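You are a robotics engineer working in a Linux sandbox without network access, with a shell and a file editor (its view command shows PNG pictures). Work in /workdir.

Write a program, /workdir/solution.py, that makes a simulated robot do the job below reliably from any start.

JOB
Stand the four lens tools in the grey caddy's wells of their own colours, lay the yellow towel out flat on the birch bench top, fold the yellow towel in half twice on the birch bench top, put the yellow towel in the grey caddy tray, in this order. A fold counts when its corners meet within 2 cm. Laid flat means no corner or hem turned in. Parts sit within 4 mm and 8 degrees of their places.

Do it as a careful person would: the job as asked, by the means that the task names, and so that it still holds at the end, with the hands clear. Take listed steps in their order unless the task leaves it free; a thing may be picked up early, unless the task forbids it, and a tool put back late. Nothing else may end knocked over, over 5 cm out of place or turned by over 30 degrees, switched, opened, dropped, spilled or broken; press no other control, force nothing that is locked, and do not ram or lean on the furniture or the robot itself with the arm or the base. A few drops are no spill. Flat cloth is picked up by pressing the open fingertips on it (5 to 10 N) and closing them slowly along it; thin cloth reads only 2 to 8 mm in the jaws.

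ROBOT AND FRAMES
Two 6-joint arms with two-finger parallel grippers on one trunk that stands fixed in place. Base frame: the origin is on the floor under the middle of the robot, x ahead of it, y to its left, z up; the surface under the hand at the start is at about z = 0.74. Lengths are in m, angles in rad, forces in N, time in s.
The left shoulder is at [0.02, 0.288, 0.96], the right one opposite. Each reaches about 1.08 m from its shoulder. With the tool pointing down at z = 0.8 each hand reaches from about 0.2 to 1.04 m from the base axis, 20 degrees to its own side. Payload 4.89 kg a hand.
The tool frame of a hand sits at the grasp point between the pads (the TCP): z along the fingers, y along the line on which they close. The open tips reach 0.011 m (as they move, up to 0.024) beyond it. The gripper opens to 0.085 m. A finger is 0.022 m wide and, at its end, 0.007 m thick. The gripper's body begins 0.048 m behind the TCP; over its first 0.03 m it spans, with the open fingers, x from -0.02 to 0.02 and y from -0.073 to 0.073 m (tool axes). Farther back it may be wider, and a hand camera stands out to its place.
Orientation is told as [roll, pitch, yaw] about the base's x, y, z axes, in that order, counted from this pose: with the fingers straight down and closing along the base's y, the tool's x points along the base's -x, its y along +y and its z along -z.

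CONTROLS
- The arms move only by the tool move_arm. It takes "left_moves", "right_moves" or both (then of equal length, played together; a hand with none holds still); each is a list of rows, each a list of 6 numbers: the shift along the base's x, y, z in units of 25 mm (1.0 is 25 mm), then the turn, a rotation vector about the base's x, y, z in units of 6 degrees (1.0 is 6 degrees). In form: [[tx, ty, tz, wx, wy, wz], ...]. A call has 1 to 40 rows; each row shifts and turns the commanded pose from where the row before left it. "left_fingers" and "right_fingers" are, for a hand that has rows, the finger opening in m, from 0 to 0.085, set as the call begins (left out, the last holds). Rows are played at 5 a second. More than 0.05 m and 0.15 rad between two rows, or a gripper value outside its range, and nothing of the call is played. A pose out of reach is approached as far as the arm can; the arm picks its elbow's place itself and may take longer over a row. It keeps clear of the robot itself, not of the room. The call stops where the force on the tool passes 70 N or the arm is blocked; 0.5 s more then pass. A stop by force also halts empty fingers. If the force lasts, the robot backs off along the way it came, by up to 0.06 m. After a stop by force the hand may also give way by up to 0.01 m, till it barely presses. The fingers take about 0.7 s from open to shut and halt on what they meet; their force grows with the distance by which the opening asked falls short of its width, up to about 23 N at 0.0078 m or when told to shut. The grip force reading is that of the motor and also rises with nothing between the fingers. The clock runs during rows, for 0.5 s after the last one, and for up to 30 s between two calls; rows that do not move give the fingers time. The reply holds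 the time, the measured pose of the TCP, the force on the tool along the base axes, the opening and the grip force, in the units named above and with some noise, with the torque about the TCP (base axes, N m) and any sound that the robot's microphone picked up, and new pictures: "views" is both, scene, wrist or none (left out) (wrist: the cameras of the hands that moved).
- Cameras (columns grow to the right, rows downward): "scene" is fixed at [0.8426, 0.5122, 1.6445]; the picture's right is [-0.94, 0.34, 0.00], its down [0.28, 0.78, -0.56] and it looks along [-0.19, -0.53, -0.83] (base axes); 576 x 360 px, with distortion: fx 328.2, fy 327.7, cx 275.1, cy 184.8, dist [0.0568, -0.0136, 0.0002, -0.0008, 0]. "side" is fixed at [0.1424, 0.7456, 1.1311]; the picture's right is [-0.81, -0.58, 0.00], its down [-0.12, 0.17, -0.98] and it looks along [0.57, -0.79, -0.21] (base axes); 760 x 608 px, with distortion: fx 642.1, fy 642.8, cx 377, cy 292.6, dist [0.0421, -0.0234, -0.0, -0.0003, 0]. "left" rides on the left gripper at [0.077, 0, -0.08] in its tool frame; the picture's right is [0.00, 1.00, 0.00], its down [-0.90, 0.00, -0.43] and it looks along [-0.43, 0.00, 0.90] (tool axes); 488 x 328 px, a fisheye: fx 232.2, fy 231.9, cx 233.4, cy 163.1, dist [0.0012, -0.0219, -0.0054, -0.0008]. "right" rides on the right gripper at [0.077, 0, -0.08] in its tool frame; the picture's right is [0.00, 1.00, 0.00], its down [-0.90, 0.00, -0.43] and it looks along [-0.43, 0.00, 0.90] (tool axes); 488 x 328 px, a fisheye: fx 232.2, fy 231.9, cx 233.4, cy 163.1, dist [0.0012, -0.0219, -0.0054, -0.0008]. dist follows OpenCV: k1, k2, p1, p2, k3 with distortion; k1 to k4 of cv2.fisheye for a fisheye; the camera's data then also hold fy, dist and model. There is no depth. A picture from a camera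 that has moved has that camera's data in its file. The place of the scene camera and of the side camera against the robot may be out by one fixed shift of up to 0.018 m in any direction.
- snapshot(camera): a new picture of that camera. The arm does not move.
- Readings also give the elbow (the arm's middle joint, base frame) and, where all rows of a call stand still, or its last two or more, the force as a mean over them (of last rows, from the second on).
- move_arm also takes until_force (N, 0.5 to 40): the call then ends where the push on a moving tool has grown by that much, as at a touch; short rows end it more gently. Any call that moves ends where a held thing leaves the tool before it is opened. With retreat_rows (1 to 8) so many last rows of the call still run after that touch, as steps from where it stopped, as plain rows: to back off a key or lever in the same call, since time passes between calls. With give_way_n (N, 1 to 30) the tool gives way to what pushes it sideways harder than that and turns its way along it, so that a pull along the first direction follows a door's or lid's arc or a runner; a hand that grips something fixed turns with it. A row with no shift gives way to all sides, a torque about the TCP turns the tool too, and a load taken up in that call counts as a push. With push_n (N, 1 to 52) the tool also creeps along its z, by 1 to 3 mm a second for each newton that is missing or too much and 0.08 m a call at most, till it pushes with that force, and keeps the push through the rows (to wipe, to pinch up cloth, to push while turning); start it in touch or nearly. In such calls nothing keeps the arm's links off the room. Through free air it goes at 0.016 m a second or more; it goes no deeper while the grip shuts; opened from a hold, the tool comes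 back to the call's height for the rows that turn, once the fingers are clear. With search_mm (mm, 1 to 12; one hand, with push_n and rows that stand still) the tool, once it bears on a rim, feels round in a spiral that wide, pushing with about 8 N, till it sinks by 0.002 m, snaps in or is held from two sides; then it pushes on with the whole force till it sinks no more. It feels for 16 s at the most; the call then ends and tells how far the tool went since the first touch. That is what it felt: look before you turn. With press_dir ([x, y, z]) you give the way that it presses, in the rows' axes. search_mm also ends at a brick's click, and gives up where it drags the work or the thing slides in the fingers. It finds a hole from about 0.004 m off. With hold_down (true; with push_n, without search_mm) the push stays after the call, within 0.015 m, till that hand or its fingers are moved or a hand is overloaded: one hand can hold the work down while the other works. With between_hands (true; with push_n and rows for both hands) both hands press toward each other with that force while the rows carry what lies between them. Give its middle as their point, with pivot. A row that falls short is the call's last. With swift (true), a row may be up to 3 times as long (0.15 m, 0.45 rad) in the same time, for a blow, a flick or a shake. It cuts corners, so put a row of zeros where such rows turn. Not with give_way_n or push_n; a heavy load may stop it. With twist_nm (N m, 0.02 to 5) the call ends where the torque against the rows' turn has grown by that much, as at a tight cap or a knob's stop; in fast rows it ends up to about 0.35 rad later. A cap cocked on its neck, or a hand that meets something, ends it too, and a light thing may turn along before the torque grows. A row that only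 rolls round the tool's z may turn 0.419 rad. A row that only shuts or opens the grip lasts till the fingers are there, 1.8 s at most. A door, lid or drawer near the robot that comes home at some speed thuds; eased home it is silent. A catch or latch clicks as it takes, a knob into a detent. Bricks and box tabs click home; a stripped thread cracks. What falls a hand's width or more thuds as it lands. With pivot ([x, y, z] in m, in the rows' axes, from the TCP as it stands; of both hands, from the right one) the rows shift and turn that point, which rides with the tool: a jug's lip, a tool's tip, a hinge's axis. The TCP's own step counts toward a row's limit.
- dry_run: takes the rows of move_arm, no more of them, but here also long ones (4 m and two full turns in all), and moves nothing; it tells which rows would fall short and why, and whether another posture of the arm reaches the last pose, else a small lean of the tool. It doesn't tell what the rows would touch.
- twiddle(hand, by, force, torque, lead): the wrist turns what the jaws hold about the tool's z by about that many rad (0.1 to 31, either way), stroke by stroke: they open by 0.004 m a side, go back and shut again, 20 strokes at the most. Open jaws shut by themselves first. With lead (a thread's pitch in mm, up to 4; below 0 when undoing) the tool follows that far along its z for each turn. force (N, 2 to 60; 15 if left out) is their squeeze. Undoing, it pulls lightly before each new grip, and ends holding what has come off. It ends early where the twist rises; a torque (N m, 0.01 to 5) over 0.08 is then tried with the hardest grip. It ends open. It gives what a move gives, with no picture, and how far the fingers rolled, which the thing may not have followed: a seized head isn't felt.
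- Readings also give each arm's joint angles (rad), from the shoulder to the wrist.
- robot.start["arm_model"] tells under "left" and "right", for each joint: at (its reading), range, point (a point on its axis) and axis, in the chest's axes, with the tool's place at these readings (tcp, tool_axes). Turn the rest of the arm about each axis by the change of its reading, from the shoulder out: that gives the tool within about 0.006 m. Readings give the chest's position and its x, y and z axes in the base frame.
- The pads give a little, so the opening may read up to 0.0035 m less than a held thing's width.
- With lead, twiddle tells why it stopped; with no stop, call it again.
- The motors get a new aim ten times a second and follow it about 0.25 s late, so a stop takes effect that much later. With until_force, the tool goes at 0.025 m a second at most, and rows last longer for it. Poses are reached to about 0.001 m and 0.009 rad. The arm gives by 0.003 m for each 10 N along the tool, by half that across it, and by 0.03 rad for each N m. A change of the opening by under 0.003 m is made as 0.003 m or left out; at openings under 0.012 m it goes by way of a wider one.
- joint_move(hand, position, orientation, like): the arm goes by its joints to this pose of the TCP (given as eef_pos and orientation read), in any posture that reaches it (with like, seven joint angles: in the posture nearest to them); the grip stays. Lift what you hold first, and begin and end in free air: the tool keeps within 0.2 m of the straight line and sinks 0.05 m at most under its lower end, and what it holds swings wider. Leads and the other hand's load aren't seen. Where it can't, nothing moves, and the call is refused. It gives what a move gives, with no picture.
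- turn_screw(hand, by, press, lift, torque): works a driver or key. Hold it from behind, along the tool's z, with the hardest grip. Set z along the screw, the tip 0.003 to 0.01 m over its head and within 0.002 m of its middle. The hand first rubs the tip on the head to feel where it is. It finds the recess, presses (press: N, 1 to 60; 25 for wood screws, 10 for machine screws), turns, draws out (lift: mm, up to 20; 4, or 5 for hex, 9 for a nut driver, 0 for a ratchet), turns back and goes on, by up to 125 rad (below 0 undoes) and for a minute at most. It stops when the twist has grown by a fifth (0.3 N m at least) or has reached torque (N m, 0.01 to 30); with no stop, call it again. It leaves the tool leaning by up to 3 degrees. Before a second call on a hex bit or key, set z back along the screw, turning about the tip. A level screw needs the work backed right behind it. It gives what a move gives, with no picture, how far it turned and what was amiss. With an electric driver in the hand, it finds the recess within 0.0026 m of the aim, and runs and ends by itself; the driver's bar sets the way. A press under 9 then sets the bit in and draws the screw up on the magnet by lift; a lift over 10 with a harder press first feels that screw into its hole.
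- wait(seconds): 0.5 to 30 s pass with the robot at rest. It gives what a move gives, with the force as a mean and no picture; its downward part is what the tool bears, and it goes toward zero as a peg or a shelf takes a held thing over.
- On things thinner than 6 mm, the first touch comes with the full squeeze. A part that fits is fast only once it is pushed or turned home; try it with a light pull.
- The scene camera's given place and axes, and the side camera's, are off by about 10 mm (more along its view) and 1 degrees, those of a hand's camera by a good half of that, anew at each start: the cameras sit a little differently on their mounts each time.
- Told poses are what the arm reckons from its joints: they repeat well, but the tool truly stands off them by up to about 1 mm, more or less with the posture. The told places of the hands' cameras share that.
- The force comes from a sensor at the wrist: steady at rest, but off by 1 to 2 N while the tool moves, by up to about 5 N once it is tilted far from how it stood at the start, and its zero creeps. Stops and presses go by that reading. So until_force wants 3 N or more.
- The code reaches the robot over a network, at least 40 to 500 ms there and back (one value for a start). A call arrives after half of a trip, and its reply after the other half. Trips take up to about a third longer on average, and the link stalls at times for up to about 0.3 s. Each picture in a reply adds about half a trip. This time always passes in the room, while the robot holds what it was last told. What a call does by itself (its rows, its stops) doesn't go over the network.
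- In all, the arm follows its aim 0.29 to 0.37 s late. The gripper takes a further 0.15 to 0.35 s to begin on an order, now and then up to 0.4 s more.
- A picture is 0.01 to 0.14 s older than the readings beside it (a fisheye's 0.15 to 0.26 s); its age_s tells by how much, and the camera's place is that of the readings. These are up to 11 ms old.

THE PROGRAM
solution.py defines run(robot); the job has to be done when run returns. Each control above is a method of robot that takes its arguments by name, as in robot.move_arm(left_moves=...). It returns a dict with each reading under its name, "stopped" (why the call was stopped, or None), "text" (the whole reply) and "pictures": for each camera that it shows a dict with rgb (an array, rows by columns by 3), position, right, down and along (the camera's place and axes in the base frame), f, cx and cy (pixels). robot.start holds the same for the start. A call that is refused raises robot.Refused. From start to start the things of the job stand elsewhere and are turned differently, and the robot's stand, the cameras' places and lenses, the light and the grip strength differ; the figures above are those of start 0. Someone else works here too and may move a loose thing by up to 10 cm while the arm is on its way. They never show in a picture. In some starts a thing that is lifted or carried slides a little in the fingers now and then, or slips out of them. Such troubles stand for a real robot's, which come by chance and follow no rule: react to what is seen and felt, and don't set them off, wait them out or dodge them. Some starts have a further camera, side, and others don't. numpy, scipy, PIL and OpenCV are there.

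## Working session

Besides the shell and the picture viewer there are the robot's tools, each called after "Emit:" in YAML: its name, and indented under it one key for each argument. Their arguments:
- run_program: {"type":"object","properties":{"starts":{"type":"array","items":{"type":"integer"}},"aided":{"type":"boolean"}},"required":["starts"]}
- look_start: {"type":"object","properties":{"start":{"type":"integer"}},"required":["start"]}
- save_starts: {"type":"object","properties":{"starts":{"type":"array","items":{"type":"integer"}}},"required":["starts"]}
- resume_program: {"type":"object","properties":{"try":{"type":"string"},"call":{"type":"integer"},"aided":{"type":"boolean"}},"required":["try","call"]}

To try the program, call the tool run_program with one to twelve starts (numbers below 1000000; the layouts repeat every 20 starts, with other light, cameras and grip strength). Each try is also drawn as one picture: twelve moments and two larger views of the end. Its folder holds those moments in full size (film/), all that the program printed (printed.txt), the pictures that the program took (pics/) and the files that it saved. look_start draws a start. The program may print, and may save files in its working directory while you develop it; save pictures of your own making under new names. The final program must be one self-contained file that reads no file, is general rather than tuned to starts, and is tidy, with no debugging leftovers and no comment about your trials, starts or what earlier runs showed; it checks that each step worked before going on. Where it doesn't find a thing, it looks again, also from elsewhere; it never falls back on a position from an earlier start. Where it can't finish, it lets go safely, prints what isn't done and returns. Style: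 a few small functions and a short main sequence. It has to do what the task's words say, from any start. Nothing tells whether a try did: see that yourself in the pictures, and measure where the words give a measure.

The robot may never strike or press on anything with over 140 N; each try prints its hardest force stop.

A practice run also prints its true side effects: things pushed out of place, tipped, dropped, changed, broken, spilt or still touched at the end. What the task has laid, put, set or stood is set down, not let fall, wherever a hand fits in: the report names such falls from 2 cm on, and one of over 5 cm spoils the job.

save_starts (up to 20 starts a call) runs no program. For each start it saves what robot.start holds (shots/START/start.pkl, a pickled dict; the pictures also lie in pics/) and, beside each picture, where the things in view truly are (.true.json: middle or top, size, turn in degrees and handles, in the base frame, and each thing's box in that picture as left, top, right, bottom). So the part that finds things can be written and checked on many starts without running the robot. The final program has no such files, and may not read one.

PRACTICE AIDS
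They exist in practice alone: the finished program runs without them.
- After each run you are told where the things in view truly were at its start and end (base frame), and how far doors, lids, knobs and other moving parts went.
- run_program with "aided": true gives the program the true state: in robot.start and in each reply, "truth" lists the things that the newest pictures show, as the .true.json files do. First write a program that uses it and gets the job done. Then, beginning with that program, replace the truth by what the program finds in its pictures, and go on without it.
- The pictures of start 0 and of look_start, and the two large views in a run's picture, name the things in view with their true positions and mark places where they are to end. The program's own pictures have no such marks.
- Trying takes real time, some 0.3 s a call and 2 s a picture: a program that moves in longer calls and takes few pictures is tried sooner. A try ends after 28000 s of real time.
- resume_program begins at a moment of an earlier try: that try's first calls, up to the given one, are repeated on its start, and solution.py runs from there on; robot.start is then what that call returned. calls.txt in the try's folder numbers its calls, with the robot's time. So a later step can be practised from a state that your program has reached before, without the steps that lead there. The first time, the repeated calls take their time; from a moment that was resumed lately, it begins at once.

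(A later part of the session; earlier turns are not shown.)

```bash
cd /workdir/dev; cat p4_cloth.py
```

```text
# ---------------------------------------------------------------- seeing the towel

def aim(hand, target, distance):
    """A pose from which the camera sees the bench round a point, clear of the fingers."""
    for pitch in range(12, -50, -3):
        rotation = turn([0, 1, 0], pitch) @ upright()
        position = above(target, 0) - rotation @ (CAMERA + distance * unit([-0.22, 0, 1]))
        if in_reach(hand, position, rotation):
            break
    return position, rotation


def overview(rig, xy, distance):
    """The left camera's view of the bench round a point, with the right hand out of the way."""
    aside = above([xy[0] - 0.15, min(xy[1] - 0.38, -0.25)], 0.28), upright()
    rig.move({"left": [aim("left", xy, distance)], "right": [aside]}, rest=2, views="wrist", fingers=0.085)
    return rig.view("left")


def bare(view, points):
    """Whether nothing but wood or the towel shows at these points."""
    return sample(view.clear, view.project(points))


def work_spot(view, bench):
    """The middle of the bare patch beside the caddy, nearest the robot, that best takes the spread towel."""
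    grid = np.stack(np.meshgrid(*[np.arange(-0.4, 0.4, 0.005)] * 2, indexing="ij"), axis=-1) + bench.spot
    free = bare(view, above(grid, 0)).astype(np.float32)
    free[abs(grid - bench.tray()[0] + [0.03, 0]).max(axis=2) < 0.12] = 0
    tight, wide = (cv2.blur(free, size, borderType=cv2.BORDER_CONSTANT) for size in ((71, 77), (101, 77)))
    score = tight + 0.2 * cv2.blur(wide, (21, 1)) - 0.3 * grid[..., 0]
    return grid[np.unravel_index(score.argmax(), score.shape)]


def front_edge(view, xy):
    """The x of the bench's front edge on the near side of a point."""
    grid = np.stack(np.meshgrid(np.arange(-0.3, 0, 0.0005), np.linspace(-0.25, 0.25, 41)), axis=-1) + xy
    rgb = sample(view.rgb, view.project(above(grid, 0)))
    warmth = (rgb[..., 0] - rgb[..., 2]).clip(0, 0.5)
    return np.median([grid[0, 10 + np.correlate(row, np.repeat([-1, 1], 10)).argmax(), 0] for row in warmth])


def towel_outline(view, height=0.003):
    """The towel's outline at this height: points 2 mm apart, anticlockwise, or None."""
    rgb = cv2.resize(view.rgb, None, fx=3, fy=3, interpolation=cv2.INTER_LINEAR)
    mask = cv2.morphologyEx(colour_mask(rgb, "yellow"), cv2.MORPH_CLOSE, np.ones((5, 5)))
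    contour = max(cv2.findContours(mask, cv2.RETR_EXTERNAL, cv2.CHAIN_APPROX_NONE)[0], key=cv2.contourArea, default=[])
    if len(contour) < 200:
        return None
    points = view.hit((contour[::3, 0] - 1) / 3, height)
    if cv2.contourArea(points.astype(np.float32), True) < 0:
        points = points[::-1]
    points = np.vstack([points, points[:1]])
    length = np.r_[0, np.cumsum(np.linalg.norm(np.diff(points, axis=0), axis=1))]
    return np.column_stack([np.interp(np.arange(0, length[-1], 0.002), length, p) for p in points.T])


def find_towel(rig, xy, distance):
    """A view centred on the towel, sought first round xy, and its outline."""
    for offset in ((0, 0), (0, -0.25), (0, 0.25), (0.15, 0)):
        view = overview(rig, xy + offset, distance if offset == (0, 0) else 0.55)
        outline = towel_outline(view)
        if outline is not None and np.linalg.norm(middle(outline) - xy - offset) > 0.08:
            view = overview(rig, middle(outline), distance)
            outline = towel_outline(view)
        if outline is not None:
            return view, outline
    raise GiveUp("the towel was not found")


def middle(outline):
    return (outline.max(axis=0) + outline.min(axis=0)) / 2


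def cover(outline):
    """The share of the spread towel's area that the outline holds."""
    return cv2.contourArea(outline.astype(np.float32)) / TOWEL ** 2


Vertex = collections.namedtuple("Vertex", "xy angle outward")


def vertices(outline):
    """The outline's outward corners."""
    ahead, behind = (heading((np.roll(outline, k, axis=0) - outline).T) for k in (-16, 16))
    angles = (behind - ahead) % 360
    sharpest = np.min([np.roll(angles, k) for k in range(-12, 13)], axis=0)
    return [Vertex(outline[i], angles[i], ahead[i] + angles[i] / 2 + 180)
            for i in np.flatnonzero((angles == sharpest) & (angles < 150))]


def quadrangle(outline, yaw=0):
    """Where four straight edges fitted to the outline meet: far left, far right, near right, near left along yaw."""
    box = cv2.boxPoints(cv2.minAreaRect(outline.astype(np.float32)))
    box = box[np.argsort((yaw + 90 - heading((box - box.mean(axis=0)).T)) % 360)]
    ends, lines = [np.linalg.norm(outline - corner, axis=1).argmin() for corner in box], []
    for start, end in zip(np.roll(ends, -1), ends):
        edge = np.roll(outline, -start, axis=0)[:max((end - start) % len(outline), 8)]
        edge = edge[len(edge) // 8:-(len(edge) // 8)]
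        normal = np.linalg.svd(edge - edge.mean(axis=0))[2][1]
        lines.append([*normal, -normal @ edge.mean(axis=0)])
    meets = np.cross(np.roll(lines, 1, axis=0), lines)
    return meets[:, :2] / (meets[:, 2:] + 1e-12)


def measure(outline, yaw=0):
    """The lengths of the far, right, near and left edge, and how far the outline falls short of each corner."""
    corners = quadrangle(outline, yaw)
    return (np.linalg.norm(corners - np.roll(corners, -1, axis=0), axis=1),
            np.linalg.norm(outline - corners[:, None], axis=2).min(axis=1))


def is_flat(outline):
    sides, gaps = measure(outline)
    return cover(outline) > 0.96 and sides.min() > 0.97 * TOWEL and gaps.max() < 0.011


# ---------------------------------------------------------------- pinching the towel

Pinch = collections.namedtuple("Pinch", "cost xy rotation outward opening force edge splay")


def tip_pose(xy, height, rotation):
    """The pose that has the fingertips at this height over xy."""
    return above(xy, height + 0.011 * abs(rotation[2, 0]) + 0.012 * abs(rotation[2, 1])) - 0.024 * rotation[:, 2], rotation


def splayed(yaw, splay):
    """The hand turned by yaw, its wrist leaning toward the camera's side."""
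    return turn([*direction(yaw + 90), 0], -splay) @ upright(yaw)


def level_grip(hand, xy, yaw, splay=0):
    """The turn of the hand, nearest that splay, that reaches xy with both fingertips on the bench, or None."""
    for lean in sorted(range(-32, 33, 4), key=lambda lean: abs(lean - splay)):
        if -172 < yaw * SIDE[hand] < 130 and in_reach(hand, *tip_pose(xy, 0.03, splayed(yaw, lean))):
            return splayed(yaw, lean)
    return None


def carry_pose(hand, xy, height, yaw, outward=None, splay=0):
    rotation = level_grip(hand, xy, yaw, splay) if height < 0.05 else None
    if rotation is None:
        rotation = leaned(hand, above(xy, height + 0.03), splayed(yaw, splay), outward)[1]
    return tip_pose(xy, height, rotation)


def pinch_at(hand, outline, xy, yaw, outward, opening, force=7, splay=0):
    """The pinch that closes on xy with the hand turned so, or None where it is out of reach."""
    rotation, distances = level_grip(hand, xy, yaw, splay), np.linalg.norm(outline - xy, axis=1)
    if rotation is None:
        return None
    cost = 0.002 * np.degrees(np.arccos(-rotation[2, 2].clip(-1, 1))) + 0.00003 * abs(yaw)
    return Pinch(cost, xy, rotation, outward, opening, force, outline[distances < 0.06], splay)


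def has_room(pinch, view, bench):
    points = hand_points(pinch.opening + 0.006) @ pinch.rotation.T + tip_pose(pinch.xy, 0, pinch.rotation)[0]
    return bare(view, above(points[points[:, 2] < TABLE + 0.015], 0)).all() and clearance(points, bench.places()) > 0.008


def hem_pinches(hand, view, outline, vertex, bench):
    """Ways to pinch beside a vertex, closing along one of its two edges so that its tip stays uncreased."""
    found = []
    for sense, flip in itertools.product((1, -1), (90, -90)):
        outward = vertex.outward + sense * min(vertex.angle, 110) / 2
        xy = vertex.xy - P("along") * direction(outward) - sense * P("inset") * direction(outward - 90)
        pinch = pinch_at(hand, outline, xy, wrap(outward + flip), outward, P("opening"))
        if pinch and has_room(pinch, view, bench):
            found.append(pinch._replace(rotation=turn([*direction(outward + 90), 0], 2) @ pinch.rotation))
    return found


def edge_shift(view, edge, span=0.012):
    """How far a stretch of the towel's outline has moved, or None if it is not seen."""
    steps = np.roll(edge, -2, axis=0) - np.roll(edge, 2, axis=0)
    good = np.linalg.norm(steps, axis=1) < 0.01
    points = above(edge[good], 0.003)
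    normals = view.project(points + 0.3 * np.cross(above(steps[good], -TABLE), [0, 0, 1])) - view.project(points)
    mask = cv2.GaussianBlur(view.mask("yellow"), (0, 0), 2)
    stay = 1 - 0.03 * np.linspace(-1, 1, 25) ** 2
    shift, share = slide(view, mask, points, normals, span, span / 12, lambda d: d * np.outer(stay, stay).reshape(-1, 1))
    dbg("   edge", shift, share)  #D
    return shift if share > 0.1 else None


def squeeze(rig, plans, again):
    """Press the open fingertips on the cloth and close them; return the pinches that hold nothing."""
    hands, press = list(plans), dict(rows=3, push_n=max(p.force for p in plans.values()), press_dir=[0, 0, -1])
    settle = dict(press, rows=7)
    rig.move({h: [tip_pose(p.xy, 0.006, p.rotation)] for h, p in plans.items()}, step=0.01, until_force=12, views="wrist")
    if again:
        rig.grip(hands, None, **settle)
        rig.grip(hands, P("mid"), **press)
        rig.shift(hands, [0, 0, 0.008], views="wrist")
        rig.grip(hands, again, views="wrist")
    rig.grip(hands, None, **settle)
    rig.grip(hands, PARAMS.get("shut", 0.0), **press)
    rig.shift(hands, [0, 0, 0.012], step=0.012, views="wrist")
    return {h: p for h, p in plans.items() if not rig.holding(h)}


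def take(rig, plans, follow=True, again=None):
    """Pinch the cloth as planned; return the pinches made, or None with the hands open and clear."""
    path = {h: [leaned(h, above(p.xy, 0.17), p.rotation), tip_pose(p.xy, 0.05, p.rotation)] for h, p in plans.items()}
    made = {}
    for attempt in range(3):
        if not rig.move(path, fingers={h: p.opening for h, p in plans.items()}, rest=2, views="wrist"):
            break
        shifts = {h: shift for h, p in plans.items() if (shift := edge_shift(rig.view(h), p.edge)) is not None}
        if len(shifts) < len(plans) and not attempt:
            break
        plans = {h: p._replace(xy=p.xy + shifts.get(h, 0), edge=p.edge + shifts.get(h, 0)) if follow else p for h, p in plans.items()}
        made.update(plans)
        keep("pinch", plans=dict(plans), params=dict(PARAMS), attempt=attempt)  #D
        missed = squeeze(rig, plans, again)
        dbg("PINCH", attempt, *["%s o%.3f w%.4f/%.0f" % (h, p.opening, rig.width(h), rig.state[h + "_gripper_force"]) for h, p in plans.items()])  #D
        if not missed:
            return made
        plans = {h: p._replace(opening=min(p.opening + 0.014, 0.084), xy=p.xy - 0.007 * direction(p.outward))
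                 for h, p in missed.items()}
        path = {h: [tip_pose(p.xy, 0.05, p.rotation)] for h, p in plans.items()}
    return let_go(rig, list(made or plans))


def carry(rig, poses, **options):
    """Move the hands on to their poses, also when the cloth slips out of one of them."""
    for _ in range(3):
        if rig.move({h: [pose] for h, pose in poses.items()}, **options) or "left the tool" not in (rig.state["stopped"] or ""):
            break


def let_go(rig, hands, strokes=None, opening=0.04, **options):
    """Open the hands and lift them; with strokes, smooth the pinched cloth down on the way."""
    if strokes:
        rig.move({h: [(rig.pose(h)[0] + [*strokes[h], 0], rig.pose(h)[1])] for h in hands}, step=0.01, fingers=opening, views="wrist", **options)
    else:
        rig.grip(hands, opening)
    rig.move({h: [leaned(h, above(rig.pose(h)[0], max(TRAVEL, rig.pose(h)[0][2] - TABLE)), rig.pose(h)[1])] for h in hands}, views="wrist")


class Pair:
    """Both hands, carrying the towel stretched between two pinches."""

    def __init__(self, rig, pinches):
        self.rig, self.pinches = rig, pinches
        chord = pinches["left"].xy - pinches["right"].xy
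        self.start, self.half = pinches["right"].xy + chord / 2, np.linalg.norm(chord) / 2
        self.skew = wrap(heading(chord) - 90)
        self.yaws = {h: wrap(yaw_of(p.rotation) - self.skew, -20 * SIDE[h]) for h, p in pinches.items()}

    def poses(self, xy, height, skew=0, lean=0):
        poses = {h: carry_pose(h, xy + SIDE[h] * self.half * direction(90 + skew), height,
                               self.yaws[h] + skew, [1, 0], p.splay) for h, p in self.pinches.items()}
        if lean:
            poses["right"] = tip_pose(xy - self.half * direction(90 + skew), height, turn([*direction(90 + skew), 0], lean) @ upright(self.yaws["right"] + skew))
        return poses

    def go(self, xy, height, skew=0, lean=0, **options):
        """Carry the towel there; tell whether both hands still hold it."""
        carry(self.rig, self.poses(xy, height, skew, lean), **options)
        return all(self.rig.holding(h) for h in BOTH)

    def stretch(self):
        poses = {h: self.rig.pose(h) for h in BOTH}
        self.rig.move({h: [(p + [0, SIDE[h] * (0.21 - self.half), 0], r)] for h, (p, r) in poses.items()},
                      step=0.005, until_force=3, views="both")
        self.half += (self.rig.pose("left")[0] - self.rig.pose("right")[0] - poses["left"][0] + poses["right"][0])[1] / 2 - 0.003


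# ---------------------------------------------------------------- spreading the towel

def choose_pair(view, outline, bench, rng):
    """A pinch for each hand at the two vertices most like the ends of one hem, best on the far side."""
    tips = vertices(outline)
    ways = {(h, i): hem_pinches(h, view, outline, v, bench) for h in BOTH for i, v in enumerate(tips)}
    weight = 0.3 if cover(outline) > 0.4 else 0.08
    costs = [0.0015 * min(abs(v.angle - 88), 40 if v.angle < 88 else 90) - weight * v.xy[0] + 0.015 * rng.random() for v in tips]
    options = []
    for (i, p), (j, q) in itertools.permutations(enumerate(tips), 2):
        length, skew = np.linalg.norm(p.xy - q.xy), wrap(heading(p.xy - q.xy) - 90)
        if length > 0.15 and abs(skew) < 100:
            aside = (outline - q.xy) @ direction(skew)
            cost = costs[i] + costs[j] + 0.6 * abs(length - TOWEL) + 0.6 * min(aside.max(), -aside.min()) + 0.0002 * abs(skew)
            options += [(cost + sum(c.cost + 0.001 * abs(wrap(c.outward - skew - 90 * side)) for c, side in ((a, 1), (b, -1))), {"left": a, "right": b})
                        for a in ways["left", i] for b in ways["right", j]]
    for _, plans in sorted(options, key=lambda option: option[0]):
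        carried = Pair(None, plans).poses(bench.spot, 0.16)
        if (arms_apart({h: tip_pose(p.xy, 0, p.rotation) for h, p in plans.items()}) and arms_apart(carried)
                and all(-150 < SIDE[h] * yaw_of(rotation) < 120 for h, (_, rotation) in carried.items())):
            return plans
    return None


def lay_down(rig, hand, spot):
    """Hang the towel from one hand and lay it lengthwise on the work spot."""
    other = BOTH[hand == "left"]
    park(rig, other)
    here, rotation = rig.pose(hand)
    for xy, height in ((here, 0.38), (spot + [0.05, 0.02 * SIDE[hand]], 0.38), (spot - [0.1, 0], 0.03)):
        carry(rig, {hand: carry_pose(hand, xy, height, yaw_of(rotation))})
    let_go(rig, [hand])


def shake_out(rig, view, outline, bench, rng):
    """Bring the towel to the work spot with one hand, by a tip of it or else by its middle."""
    ways = [(way.cost + 0.0005 * v.angle, h, way) for v in vertices(outline) for h in BOTH
            for way in hem_pinches(h, view, outline, v, bench)]
    centre = max(outline[::8] * 0.3 + 0.7 * middle(outline),
                 key=lambda xy: cv2.pointPolygonTest(outline.astype(np.float32), tuple(xy), True))
    for hand, yaw in itertools.product(BOTH, range(-90, 91, 30)):
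        way = pinch_at(hand, outline, centre, yaw, yaw, 0.06)
        if way and clearance(hand_points(0.06) @ way.rotation.T + above(centre, 0.024), bench.places()) > 0.008:
            ways.append((way.cost + 0.1, hand, way))
    if not ways:
        raise GiveUp("the towel lies out of reach")
    _, hand, way = min(ways, key=lambda option: option[0] + 0.05 * rng.random())
    keep("plan", outline=outline, plans={hand: way})  #D
    park(rig, BOTH[hand == "left"])
    if take(rig, {hand: way}):
        lay_down(rig, hand, bench.spot)


def drape(rig, pair, spot):
    """Lift the towel by two points, draw it taut and lay it down toward the robot."""
    pair.half -= 0.005
    if pair.go((pair.start + spot) / 2, 0.16, pair.skew / 2) and pair.go(spot - [0.03, 0], 0.35):
        pair.stretch()
        far = spot + [next((x for x in np.arange(0.23, 0, -0.01)
                            if all(r[2, 2] < -0.52 for _, r in pair.poses(spot + [x, 0], 0.33).values())), 0), 0]
        dbg("   way", -1, "run-up", far - spot, "half", pair.half)  #D
        if all(map(rig.holding, BOTH)) and pair.go(far, 0.33, rest=2) and pair.go(far, P("low")):
            pair.go(spot - [0.11, 0], 0.03, step=0.03)
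            pair.go(spot - [P("end"), 0], P("height"), step=0.02, views="wrist")
            return let_go(rig, BOTH, {h: [-P("wipe"), 0.01 * SIDE[h]] for h in BOTH}, P("release"))
    holders = [h for h in BOTH if rig.holding(h)]
    return lay_down(rig, holders[0], spot) if holders else let_go(rig, BOTH)


def drag(rig, starts, ends):
    """Press the towel with both hands' fingertips and slide it over the bench."""
    turns = {h: level_grip(h, max(starts[h], ends[h], key=lambda xy: xy[0]), 0) for h in BOTH}
    if any(rotation is None for rotation in turns.values()):
        return
    press = dict(push_n=P("drag"), press_dir=[0, 0, -1])
    rig.move({h: [tip_pose(starts[h], 0.05, turns[h])] for h in BOTH}, fingers=P("pad"))
    rig.move({h: [tip_pose(starts[h], 0.005, turns[h])] for h in BOTH}, step=0.012, until_force=12, views="wrist")
    rig.grip(BOTH, None, rows=3, **press)
    rig.move({h: [(rig.pose(h)[0] + [*(ends[h] - starts[h]), 0], turns[h])] for h in BOTH}, step=0.012, views="wrist", **press)
    rig.shift(BOTH, [0, 0, 0.08], step=0.02, views="wrist")


def pad_place(outline, xy, inward):
    """The first place from xy on at which both fingertips rest on the towel."""
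    for place in xy + np.outer(np.arange(0, 0.08, 0.004), inward):
        if all(cv2.pointPolygonTest(outline.astype(np.float32), tuple(place + offset), False) > 0
               for offset in itertools.product((-0.009, 0.009), (-0.02, 0.02))):
            break
    return place


def smooth(rig, bench, outline):
    """Slide the near hem off the bench so that it hangs open, and draw it back over the edge."""
    corners = quadrangle(outline)
    x = min(corners[2:, 0].mean() + 0.09, corners[:2, 0].mean() - 0.63 * TOWEL)
    starts = {h: pad_place(outline, [x, np.interp(x, *corners[side].T) - 0.04 * SIDE[h]], [0, -SIDE[h]])
              for h, side in zip(BOTH, ([3, 0], [2, 1]))}
    half = (starts["left"] - starts["right"])[1] / 2 + P("spread")
    drag(rig, starts, {h: np.array([bench.front + 0.018, bench.spot[1] + SIDE[h] * half]) for h in BOTH})
    outline = find_towel(rig, bench.spot - [0.05, 0], 0.45)[1]
    keep("plan", outline=outline, plans={})  #D
    corners = dict(zip(BOTH, quadrangle(outline)))
    starts = {h: pad_place(outline, corners[h] - [0.014, 0.03 * SIDE[h]], [-0.7, -0.7 * SIDE[h]]) for h in BOTH}
    drag(rig, starts, {h: starts[h] + [bench.front + TOWEL + 0.025, bench.spot[1] + SIDE[h] * TOWEL / 2] - corners[h] for h in BOTH})


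def spread_towel(rig, bench, rng):
    """Drape and smooth the towel until it lies flat; return its outline."""
    smoothed, misses = 0, 0
    for _ in range(ROUNDS):
        shuffle_params()  #D
        view, outline = find_towel(rig, bench.spot, 0.52)
        bench.spot = work_spot(view, bench)
        bench.front = bench.front or front_edge(view, bench.spot)
        dbg("ROUND cover %.2f" % cover(outline), is_flat(outline), *measure(outline), bench.spot - bench.caddy[:2], PARAMS)  #D
        keep("round", outline=outline, params=dict(PARAMS), way=-1)  #D
        placed = np.linalg.norm(middle(outline) - bench.spot) < 0.07
        if is_flat(outline) and placed and smoothed:
            keep("plan", outline=outline, plans={})  #D
            return outline
        check_time(rig)  #D
        sides, gaps = measure(outline)
        nearly = cover(outline) > 0.65 and sides[0] > 0.85 * TOWEL
        if placed and nearly and smoothed < (2 if gaps[:2].max() < 0.011 else 1):
            keep("plan", outline=outline, plans={})  #D
            smooth(rig, bench, outline)
            smoothed += 1
            continue
        plans = choose_pair(view, outline, bench, rng) if misses < 3 else None
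        if plans is None:
            shake_out(rig, view, outline, bench, rng)
            smoothed, misses = 0, 0
            continue
        keep("plan", outline=outline, plans=plans)  #D
        if pinches := take(rig, plans):
            smoothed, misses = 0, 0
            drape(rig, Pair(rig, pinches), bench.spot)
        else:
            misses += 1
    raise GiveUp("the towel could not be laid flat")


# ---------------------------------------------------------------- folding the towel

def is_folded(outline, times):
    """Whether the outline is that of the towel folded in half so many times, with no layer standing out."""
    sides, gaps = measure(outline)
    dbg("FOLD%d" % times, sides, gaps, spread(times), [0], PARAMS)  #D
    return abs(sides / TOWEL - ([0.5, 1 / times] * 2)).max() < 0.08


def see_fold(rig, xy, times):
    outline = find_towel(rig, xy, 0.4)[1]
    keep("fold", stage=times, outline=outline, params=dict(PARAMS))  #D
    return outline if is_folded(outline, times) else None


def fold_once(rig, bench, outline):
    """Lift the towel by both ends of its middle line and lay it down doubled, one end out over the bench's edge."""
    corners = quadrangle(outline)
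    ends = {"left": corners[[0, 3]].mean(axis=0), "right": corners[[1, 2]].mean(axis=0)}
    across = heading(ends["left"] - ends["right"])
    plans = {h: pinch_at(h, outline, ends[h] - SIDE[h] * P("inset1") * direction(across), across,
                         across - 90 + 90 * SIDE[h], P("opening1"), P("force1")) for h in BOTH}
    pinches = None not in plans.values() and take(rig, plans, follow=False)
    if not pinches:
        return None
    pair = Pair(rig, pinches)
    end = np.array([bench.front + TOWEL / 2 - P("overhang1") - pair.half, bench.spot[1] - 0.13])
    pair.go(pair.start, 0.17, pair.skew, step=0.02, views="wrist")
    for offset, height, skew in (((-0.05, 0.09), 0.17, 0), ((-0.05, 0.09), 0.08, 0), ((-0.02, 0.08), 0.08, -22), ((-0.01, 0.08), 0.08, -45),
                                 ((0, 0.07), 0.075, -68), ((0, 0.05), 0.055, -90), ((0, 0), P("drop1"), -90)):
        pair.go(end + offset + pair.half * direction(90 + skew), height, skew, -0.28 * skew, step=0.02, views="wrist")
    rig.grip(BOTH, P("release1"), views="wrist")
    rig.move({h: [(p + [0, 0, 0.04] - 0.04 * r[:, 2], r)] for h in BOTH for p, r in [rig.pose(h)]}, step=0.025, views="wrist")
    return see_fold(rig, end + [0.14, 0.06], 1)


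def finger_pose(hand, xy, height, slant, opening=0.0, yaw=0):
    """The pose with the fingers one over the other, pointed along yaw by slant, and the lower one's tip over xy."""
    for slant in range(slant, max(slant, 20) + 1, 5):
        rotation = turn([0, 0, 1], yaw) @ turn([0, 1, 0], -slant) @ splayed(-90 * SIDE[hand], 16)
        position = above(xy, height) - rotation @ [0, -SIDE[hand] * opening / 2, 0.024 - 1.8 * opening ** 2]
        if in_reach(hand, position, rotation, 0.785):
            break
    return position, rotation


def take_at_edge(rig, places, slant, overhang):
    """Bring the lower fingers up under cloth that stands out over the bench's edge, and close on its faces."""
    def poses(opening, short, lift=0.0, slant=slant):
        height = lift + min(0.015 - opening * np.sin(np.radians(slant)), 0.008)
        return {h: [finger_pose(h, xy - [short, 0], height, slant, opening)] for h, xy in places.items()}

    rig.move(poses(0.085, overhang + 0.008, 0.1, 15), fingers=0.085)
    rig.move(poses(0.085, overhang + 0.008), views="wrist")
    rig.move(poses(0.085, 0), step=0.01, until_force=5, views="both")
    for opening in (0.055, 0.028, 0.0):
        rig.move(poses(opening, P("arc") * opening * overhang / 0.055), fingers=opening, rest=2 if opening else 4, views="wrist")
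    return all(map(rig.holding, places))


def fold_again(rig, bench, outline):
    """Take the doubled towel's near corners by their faces, draw it toward the edge and lay them on its far ones."""
    corners, inset = quadrangle(outline), {h: np.array([0, SIDE[h] * P("inset2")]) for h in BOTH}
    grips = {h: np.array([bench.front - 0.003, corners[i, 1]]) - inset[h] for h, i in zip(BOTH, (3, 2))}
    if not take_at_edge(rig, grips, P("slant2"), P("overhang1")):
        return let_go(rig, BOTH)
    rig.move({h: [finger_pose(h, xy - [0.025, 0], 0.05, 25), finger_pose(h, xy - [P("pull"), 0], 0.13, 15)] for h, xy in grips.items()},
             step=0.015, rest=2, views="wrist")
    edge, slid = outline[np.linalg.norm(outline - corners[0], axis=1) < 0.08], np.array([-0.125, 0])
    for span in (0.036, 0.008):
        shift = edge_shift(rig.view("left"), edge + slid, span)
        slid += 0 if shift is None else shift
    free = corners[:2, 0].mean() + slid[0] - grips["left"][0] + 0.123 - TOWEL / 2 - P("slack")
    hinges = {h: far + slid - inset[h] - [TOWEL / 2 + P("slack"), 0] for h, far in zip(BOTH, corners)}
    dbg("REPORT far", corners[:2] + slid, slid, free, grips)  #D
    for ahead, height, slant in ((0, 0.93, 0), (0.35, 0.72, -10), (0.65, 0.45, -25), (0.85, 0.26, -40), (P("ahead"), 0.16, -45)):
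        poses = {h: finger_pose(h, hinges[h] + [ahead * free, 0], height * free, slant) for h in BOTH}
        carry(rig, poses, step=0.015, views="wrist")
    rig.grip(BOTH, P("release2"), views="wrist")
    rig.move({h: [(p - 0.04 * r[:, 2], r)] for h, (p, r) in poses.items()}, step=0.012, views="wrist")
    return see_fold(rig, corners[:2].mean(axis=0) + slid - [0.08, 0], 2)


def push_to_edge(rig, bench, outline):
    """Push the folded towel from behind until its crease stands out over the bench's edge; return its place there."""
    goal = bench.front + TOWEL / 2 - P("overhang")
    for _ in range(3):
        back, crease = quadrangle(outline).reshape(2, 2, 2).mean(axis=1)
        dbg("REPORT push", back[0] - goal, crease[0] - bench.front)  #D
        if back[0] < goal + 0.012:
            return np.array([bench.front - 0.003, crease[1]])
        rig.move({"left": [tip_pose(back + [0.022, 0], 0.05, upright())]}, fingers=0.07)
        rig.move({"left": [tip_pose(back + [0.022, 0], -0.012, upright())]}, step=0.01, until_force=4, views="wrist")
        rig.shift(["left"], [goal - back[0] - 0.011, 0, 0], step=0.008, push_n=3, press_dir=[0, 0, -1], views="wrist")
        rig.move({"left": [(rig.pose("left")[0] + [0.01, 0, height], upright()) for height in (0.002, 0.06)]})
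        outline = find_towel(rig, np.array([bench.front + 0.04, crease[1]]), 0.36)[1]
    return None


def put_in_tray(rig, bench, outline):
    """Take the folded towel by its last crease and draw it over the bench and the rim into the tray."""
    inspect_caddy(rig, bench)
    xy = push_to_edge(rig, bench, outline)
    park(rig, "left")
    if xy is None or not take_at_edge(rig, {"right": xy}, P("slant"), P("overhang")):
        return let_go(rig, ["right"])
    width = rig.width("right")  #D
    tray, yaw = bench.tray()
    left = direction(yaw + 90)
    for place, height, slant, course in ((xy - [0.05, 0], 0.05, 10, 0), (xy + [0.1, 0], 0.055, -15, 0),
                                         ([tray[0] - 0.08, xy[1] - 0.02], 0.055, -15, -30), (tray + 0.21 * left, 0.06, -20, -75),
                                         (tray + 0.1 * left, 0.06, -25, yaw - 90), (tray + 0.03 * left, 0.05, -25, yaw - 90),
                                         (tray - 0.022 * left, P("drop3"), -30, yaw - 90)):
        carry(rig, {"right": finger_pose("right", place, height, slant, yaw=course)}, step=0.02, views="wrist")
    rig.grip(["right"], P("release3"), views="wrist")
    rig.shift(["right"], -0.08 * rig.pose("right")[1][:, 2], step=0.015)
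    outline = towel_outline(rig.look("right", aim("right", tray, 0.33), fingers=0.085), 0.008)
    keep("fold", stage=3, outline=outline, params=dict(PARAMS))  #D
    inside = outline is not None and abs((outline - tray) @ np.c_[direction(yaw), left]).max() < TRAY / 2
    dbg("REPORT tray", inside, inside and middle(outline) - tray, width)  #D
    return outline if inside and is_folded(outline, 2) else None
```

```bash
cd /workdir/dev; cat p1_core.py p2_rig.py
```

```text
"""Stow four lens tools in the caddy, spread the towel, fold it twice and lay it in the tray."""
import collections
import functools
import itertools

import cv2
import numpy as np
from scipy.optimize import least_squares
from scipy.spatial.transform import Rotation

TABLE = 0.74
DOWN = np.diag([-1.0, 1.0, -1.0])
SIDE = {"left": 1, "right": -1}
BOTH = ("left", "right")
CAMERA = np.array([0.077, 0, -0.08])  # in the tool frame
TRAVEL = 0.16  # height of the TCP at which the fingers pass over everything on the bench

# Profiles are (height, radius) in mm, the first `coloured` points of them in the tool's colour.
Tool = collections.namedtuple("Tool", "name profile coloured grip_height grip_width well_offset well_radius")
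TOOLS = {
    "orange": Tool("orange brush", [(0, 10), (48, 10), (53, 6), (60, 5.5), (75, 7.5), (82, 6.5)],
                   3, 0.055, 0.020, -0.088, 14.5),
    "green": Tool("green swab tube", [(0, 13), (65, 13), (66, 13.5), (80, 13.5)], 2, 0.062, 0.027, -0.0362, 17.5),
    "blue": Tool("blue spray bottle", [(0, 16), (62, 16), (72, 9), (82, 9), (83, 6), (95, 6)],
                 3, 0.060, 0.032, 0.084, 20.5),
    "red": Tool("red blower", [(0, 20), (20, 20), (40, 23), (55, 20.5), (66, 15), (75, 7), (77, 5), (112, 2)],
                7, 0.067, 0.046, 0.024, 25),
}
WELL_FLOOR, WELL_RIM = 0.003, 0.0265
TRAY_OFFSET = 0.142  # from the row of wells to the middle of the tray
TRAY, TOWEL = 0.216, 0.312  # side lengths


class GiveUp(Exception):
    """A step cannot be finished."""


def unit(v):
    return np.asarray(v, float) / max(np.linalg.norm(v), 1e-9)


def turn(axis, degrees):
    return Rotation.from_rotvec(unit(axis) * np.radians(degrees)).as_matrix()


def direction(degrees):
    return np.array([np.cos(np.radians(degrees)), np.sin(np.radians(degrees))])


def wrap(degrees, middle=0):
    return (degrees - middle + 180) % 360 - 180 + middle


def heading(v):
    return np.degrees(np.arctan2(v[1], v[0]))


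def above(xy, height):
    return np.insert(np.asarray(xy, float)[..., :2], 2, TABLE + height, axis=-1)


def upright(yaw=0.0):
    return turn([0, 0, 1], yaw) @ DOWN


def yaw_of(rotation):
    return heading([rotation[1, 1], -rotation[0, 1]])


# ---------------------------------------------------------------- cameras

def balanced(rgb):
    """The picture's colours, scaled so that the birch top has its usual tint and a green of 1."""
    rgb = cv2.GaussianBlur(rgb.astype(np.float32), (0, 0), 0.6) + 4
    warm, yellow = np.log(rgb[..., 0] / rgb[..., 1]), np.log(rgb[..., 1] / rgb[..., 2])
    wood = (abs(warm - 0.19) < 0.14) & (abs(yellow - 0.38) < 0.18) & (rgb[..., 1] > 50)
    if wood.sum() < 500:
        return rgb / 160
    tint = np.exp([np.median(warm[wood]) - 0.19, 0, 0.38 - np.median(yellow[wood])])
    return rgb / (tint * np.median(rgb[..., 1][wood])).astype(np.float32)


def colour_mask(rgb, colour):
    r, g, b = rgb[..., 0], rgb[..., 1], rgb[..., 2]
    tests = {
        "red": lambda: (r > 1.7 * g) & (g - b < 0.25 * (r - b)) & (r - g > 0.1),
        "orange": lambda: (r > 1.5 * g) & (g - b > 0.27 * (r - b)) & (r > 2.7 * b) & (r - g > 0.15),
        "green": lambda: (g > 1.2 * r) & (g > 1.2 * b) & (g - r > 0.05),
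        "blue": lambda: (b > 1.3 * r) & (b > 1.12 * g) & (b - r > 0.07),
        "yellow": lambda: (g > 1.9 * b) & (r > g) & (r < 1.4 * g) & (g > 0.15),
        "wood": lambda: (r > 1.08 * g) & (r < 1.4 * g) & (g > 1.25 * b) & (g < 1.9 * b) & (g > 0.3),
    }
    return tests[colour]().astype(np.uint8)


def sample(image, pixels):
    flat = np.asarray(pixels, np.float32).reshape(-1, pixels.shape[-2], 2)
    values = cv2.remap(image, flat, None, cv2.INTER_LINEAR)
    return values.reshape(pixels.shape[:-1] + image.shape[2:])


class View:
    """A hand camera's picture, its told place corrected by the mount's error."""

    def __init__(self, picture, mount):
        self.picture = picture
        told = np.array([picture[k] for k in ("right", "down", "along")], float)
        self.axes = Rotation.from_rotvec(mount[:3]).as_matrix() @ told
        self.place = np.array(picture["position"], float) + told.T @ mount[3:]
        self.lens = np.array([[picture["f"], 0, picture["cx"]], [0, picture["fy"], picture["cy"]], [0, 0, 1]])
        self.dist = np.array(picture["dist"], float)

    def rgb(self):
        return balanced(self.picture["rgb"])

    def clear(self):
        """Where nothing but wood or the towel shows."""
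        mask = colour_mask(self.rgb, "wood") | colour_mask(self.rgb, "yellow")
        return cv2.morphologyEx(mask, cv2.MORPH_CLOSE, np.ones((7, 7)))

    def mask(self, colour):
        return cv2.GaussianBlur(colour_mask(self.rgb, colour).astype(np.float32), (0, 0), 0.6)

    def project(self, points):
        local = (np.asarray(points, float) - self.place) @ self.axes.T
        radial = np.maximum(np.hypot(local[..., 0], local[..., 1]), 1e-9)
        angle = np.arctan2(radial, local[..., 2])
        bent = np.where(angle < 1.2, angle * np.polyval([*self.dist[::-1], 1], angle ** 2), 9)
        return local[..., :2] * (bent / radial)[..., None] * self.lens.diagonal()[:2] + self.lens[:2, 2]

    def rays(self, pixels):
        flat = cv2.fisheye.undistortPoints(np.asarray(pixels, float).reshape(-1, 1, 2), self.lens, self.dist)[:, 0]
        return np.c_[flat, np.ones(len(flat))] @ self.axes

    def hit(self, pixels, height):
        rays = self.rays(pixels)
        return self.place[:2] + rays[:, :2] * ((TABLE + height - self.place[2]) / rays[:, 2:])

    def blobs(self, colour, height):
        """Where patches of a colour would lie if they were at this height."""
        _, _, stats, centres = cv2.connectedComponentsWithStats(colour_mask(self.rgb, colour))
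        centres = centres[1:][stats[1:, 4] >= 20]
        return [xy for xy in (self.hit(centres, height) if len(centres) else [])
                if np.linalg.norm(xy - self.place[:2]) < 1.6 * (self.place[2] - TABLE)]


def silhouette(view, profile, xy):
    """Points on the outline of an upright round thing, and the outward direction at each in the picture."""
    profile = np.array(profile) / 1000
    heights = np.linspace(profile[0, 0], profile[-1, 0], 30)
    radii = np.interp(heights, *profile.T)
    angles = np.linspace(0, 2 * np.pi, 96, endpoint=False)
    outward = np.tile(np.c_[np.cos(angles), np.sin(angles), 0 * angles], (len(heights), 1))
    points = above(xy, 0) + outward * np.repeat(radii, 96)[:, None] + np.outer(np.repeat(heights, 96), [0, 0, 1])
    rays = points - view.place
    passing = view.place[:2] + rays[:, None, :2] * ((TABLE + heights - view.place[2]) / rays[:, 2:])[..., None]
    free = np.flatnonzero((np.linalg.norm(passing - xy, axis=2) - radii).min(axis=1) > -0.00003)
    free = free[np.unique(np.round(view.project(points[free]) / 2), axis=0, return_index=True)[1]]
    normals = view.project(points[free] + 0.001 * outward[free]) - view.project(points[free])
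    return points[free], normals / (np.linalg.norm(normals, axis=1, keepdims=True) + 1e-9)


def slide(view, image, points, normals, span, step, merit):
    """The shift over the bench at which the image differs most between an outline's inside and outside."""
    steps = np.arange(-span, span + step / 2, step)
    shifts = np.array([(x, y, 0) for x in steps for y in steps])
    pixels = view.project(points + shifts[:, None])
    scores = merit(sample(image, pixels - normals) - sample(image, pixels + normals)).mean(axis=1)
    return shifts[scores.argmax(), :2], float(scores.max())


def locate(view, colour, profile, xy, span, coloured=None):
    """A round thing's place near xy, and the share of its coloured outline that shows."""
    points, normals = silhouette(view, coloured or profile, xy)
    shift, share = slide(view, view.mask(colour), points, 2 * normals, span, 0.0012, lambda d: d)
    image = np.sqrt(view.rgb)
    image -= 0.7 * image.mean(axis=2, keepdims=True)
    for span, step in ((0.003, 0.0005), (0.0006, 0.00015)):
        shift += slide(view, image, *silhouette(view, profile, xy + shift), span, step,
                       lambda d: np.linalg.norm(d, axis=-1) ** 0.5)[0]
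    return xy + shift, share


# ---------------------------------------------------------------- arms

def shoulder(hand):
    return np.array([0.06, 0.42 * SIDE[hand], 0.96])


def wrist_joints(hand, position, rotation):
    """The middles of the arm's last three joints, from the hand backward."""
    last = position - 0.242 * rotation[:, 2]
    reach = (last - shoulder(hand))[:2]
    azimuth = heading(reach) + SIDE[hand] * np.degrees(np.arcsin(0.134 / max(np.linalg.norm(reach), 0.135)))
    normal = np.r_[direction(azimuth + 90), 0]
    middle = last - 0.1 * unit(np.cross(rotation[:, 2], normal))
    return [last, middle, middle + SIDE[hand] * 0.134 * normal]


def in_reach(hand, position, rotation, limit=0.805):
    return np.linalg.norm(wrist_joints(hand, position, rotation)[-1] - shoulder(hand)) < limit


def arms_apart(poses):
    """Whether the two hands, their cameras and their wrists keep clear of each other."""
    left, right = ([p - 0.07 * r[:, 2], p + r @ CAMERA, *wrist_joints(h, p, r)] for h, (p, r) in poses.items())
    return min(np.linalg.norm(a - b) for a in left for b in right) > 0.15


def leaned(hand, position, rotation, outward=None):
    """The pose, with the fingers pointed away from the shoulder as far as reaching it needs."""
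    outward = position - shoulder(hand) if outward is None else outward
    for tilt in range(0, 75, 3):
        tilted = turn([outward[1], -outward[0], 0], tilt) @ rotation
        if in_reach(hand, position, tilted):
            break
    return position, tilted


def within_reach(now, paths):
    """The hands' poses in turn, with a leaning one put between two where the straight way is out of reach."""
    for goals in zip(*paths.values()):
        goals = dict(zip(paths, goals))
        halfway = {h: ((now[h][0] + p) / 2, Rotation.from_matrix([now[h][1], r]).mean().as_matrix())
                   for h, (p, r) in goals.items()}
        if not all(in_reach(h, *pose, 0.81) for h, pose in halfway.items()):
            yield {h: leaned(h, *pose) for h, pose in halfway.items()}
        yield goals
        now = goals


class Rig:
    """The robot, moved by poses in the base frame, and what it last reported."""

    def __init__(self, robot):
        self.robot, self.state = robot, robot.start
        self.mounts = {hand: np.zeros(6) for hand in SIDE}

    def pose(self, hand):
        rotation = Rotation.from_euler("xyz", self.state[f"{hand}_orientation"]).as_matrix() @ DOWN
        return np.array(self.state[f"{hand}_eef_pos"], float), rotation

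    def width(self, hand):
        return self.state[f"{hand}_gripper_width"]

    def holding(self, hand):
        return 0.001 < self.width(hand) < 0.05

    def rows(self, paths, step, spin):
        now, rows = {hand: self.pose(hand) for hand in paths}, {hand: [] for hand in paths}
        for goals in within_reach(now, paths):
            shifts = {h: goals[h][0] - now[h][0] for h in paths}
            turns = {h: Rotation.from_matrix(goals[h][1] @ now[h][1].T).as_rotvec(degrees=True) for h in paths}
            count = int(max(max(np.linalg.norm(shifts[h]) / step, np.linalg.norm(turns[h]) / spin) for h in paths)) + 1
            for hand in paths:
                rows[hand] += [np.r_[shifts[hand] / 0.025, turns[hand] / 6] / count] * count
            now = goals
        return {hand: np.array(rows[hand]).tolist() for hand in paths}

    def play(self, rows, fingers=None, **options):
        if fingers is not None:
            options.update({f"{h}_fingers": float(fingers[h] if isinstance(fingers, dict) else fingers) for h in rows})
        self.state = self.robot.move_arm(**{f"{hand}_moves": rows[hand] for hand in rows}, **options)

    def move(self, paths, step=0.045, spin=8.2, rest=0, views="none", **options):
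        """Lead each hand through its list of poses; tell whether all got to the last one."""
        rows = {hand: r + [[0] * 6] * rest for hand, r in self.rows(paths, step, spin).items()}
        count = len(next(iter(rows.values())))
        for first in range(0, count, 40):
            self.play({hand: r[first:first + 40] for hand, r in rows.items()},
                      views=views if first + 40 >= count else "none", **options)
            if self.state["stopped"]:
                return False
        return all(np.linalg.norm(self.pose(hand)[0] - path[-1][0]) < 0.008 for hand, path in paths.items())

    def shift(self, hands, offset, **options):
        return self.move({hand: [(self.pose(hand)[0] + offset, self.pose(hand)[1])] for hand in hands}, **options)

    def grip(self, hands, opening, rows=1, **options):
        self.play({hand: [[0] * 6] * rows for hand in hands}, fingers=opening, **options)

    def view(self, hand):
        pictures = self.state.get("pictures") or {}
        if hand not in pictures:
            pictures = self.robot.snapshot(camera=hand)["pictures"]
        return View(pictures[hand], self.mounts[hand])

    def look(self, hand, *path, **options):
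        self.move({hand: list(path)}, rest=2, views="wrist", **options)
        return self.view(hand)
```

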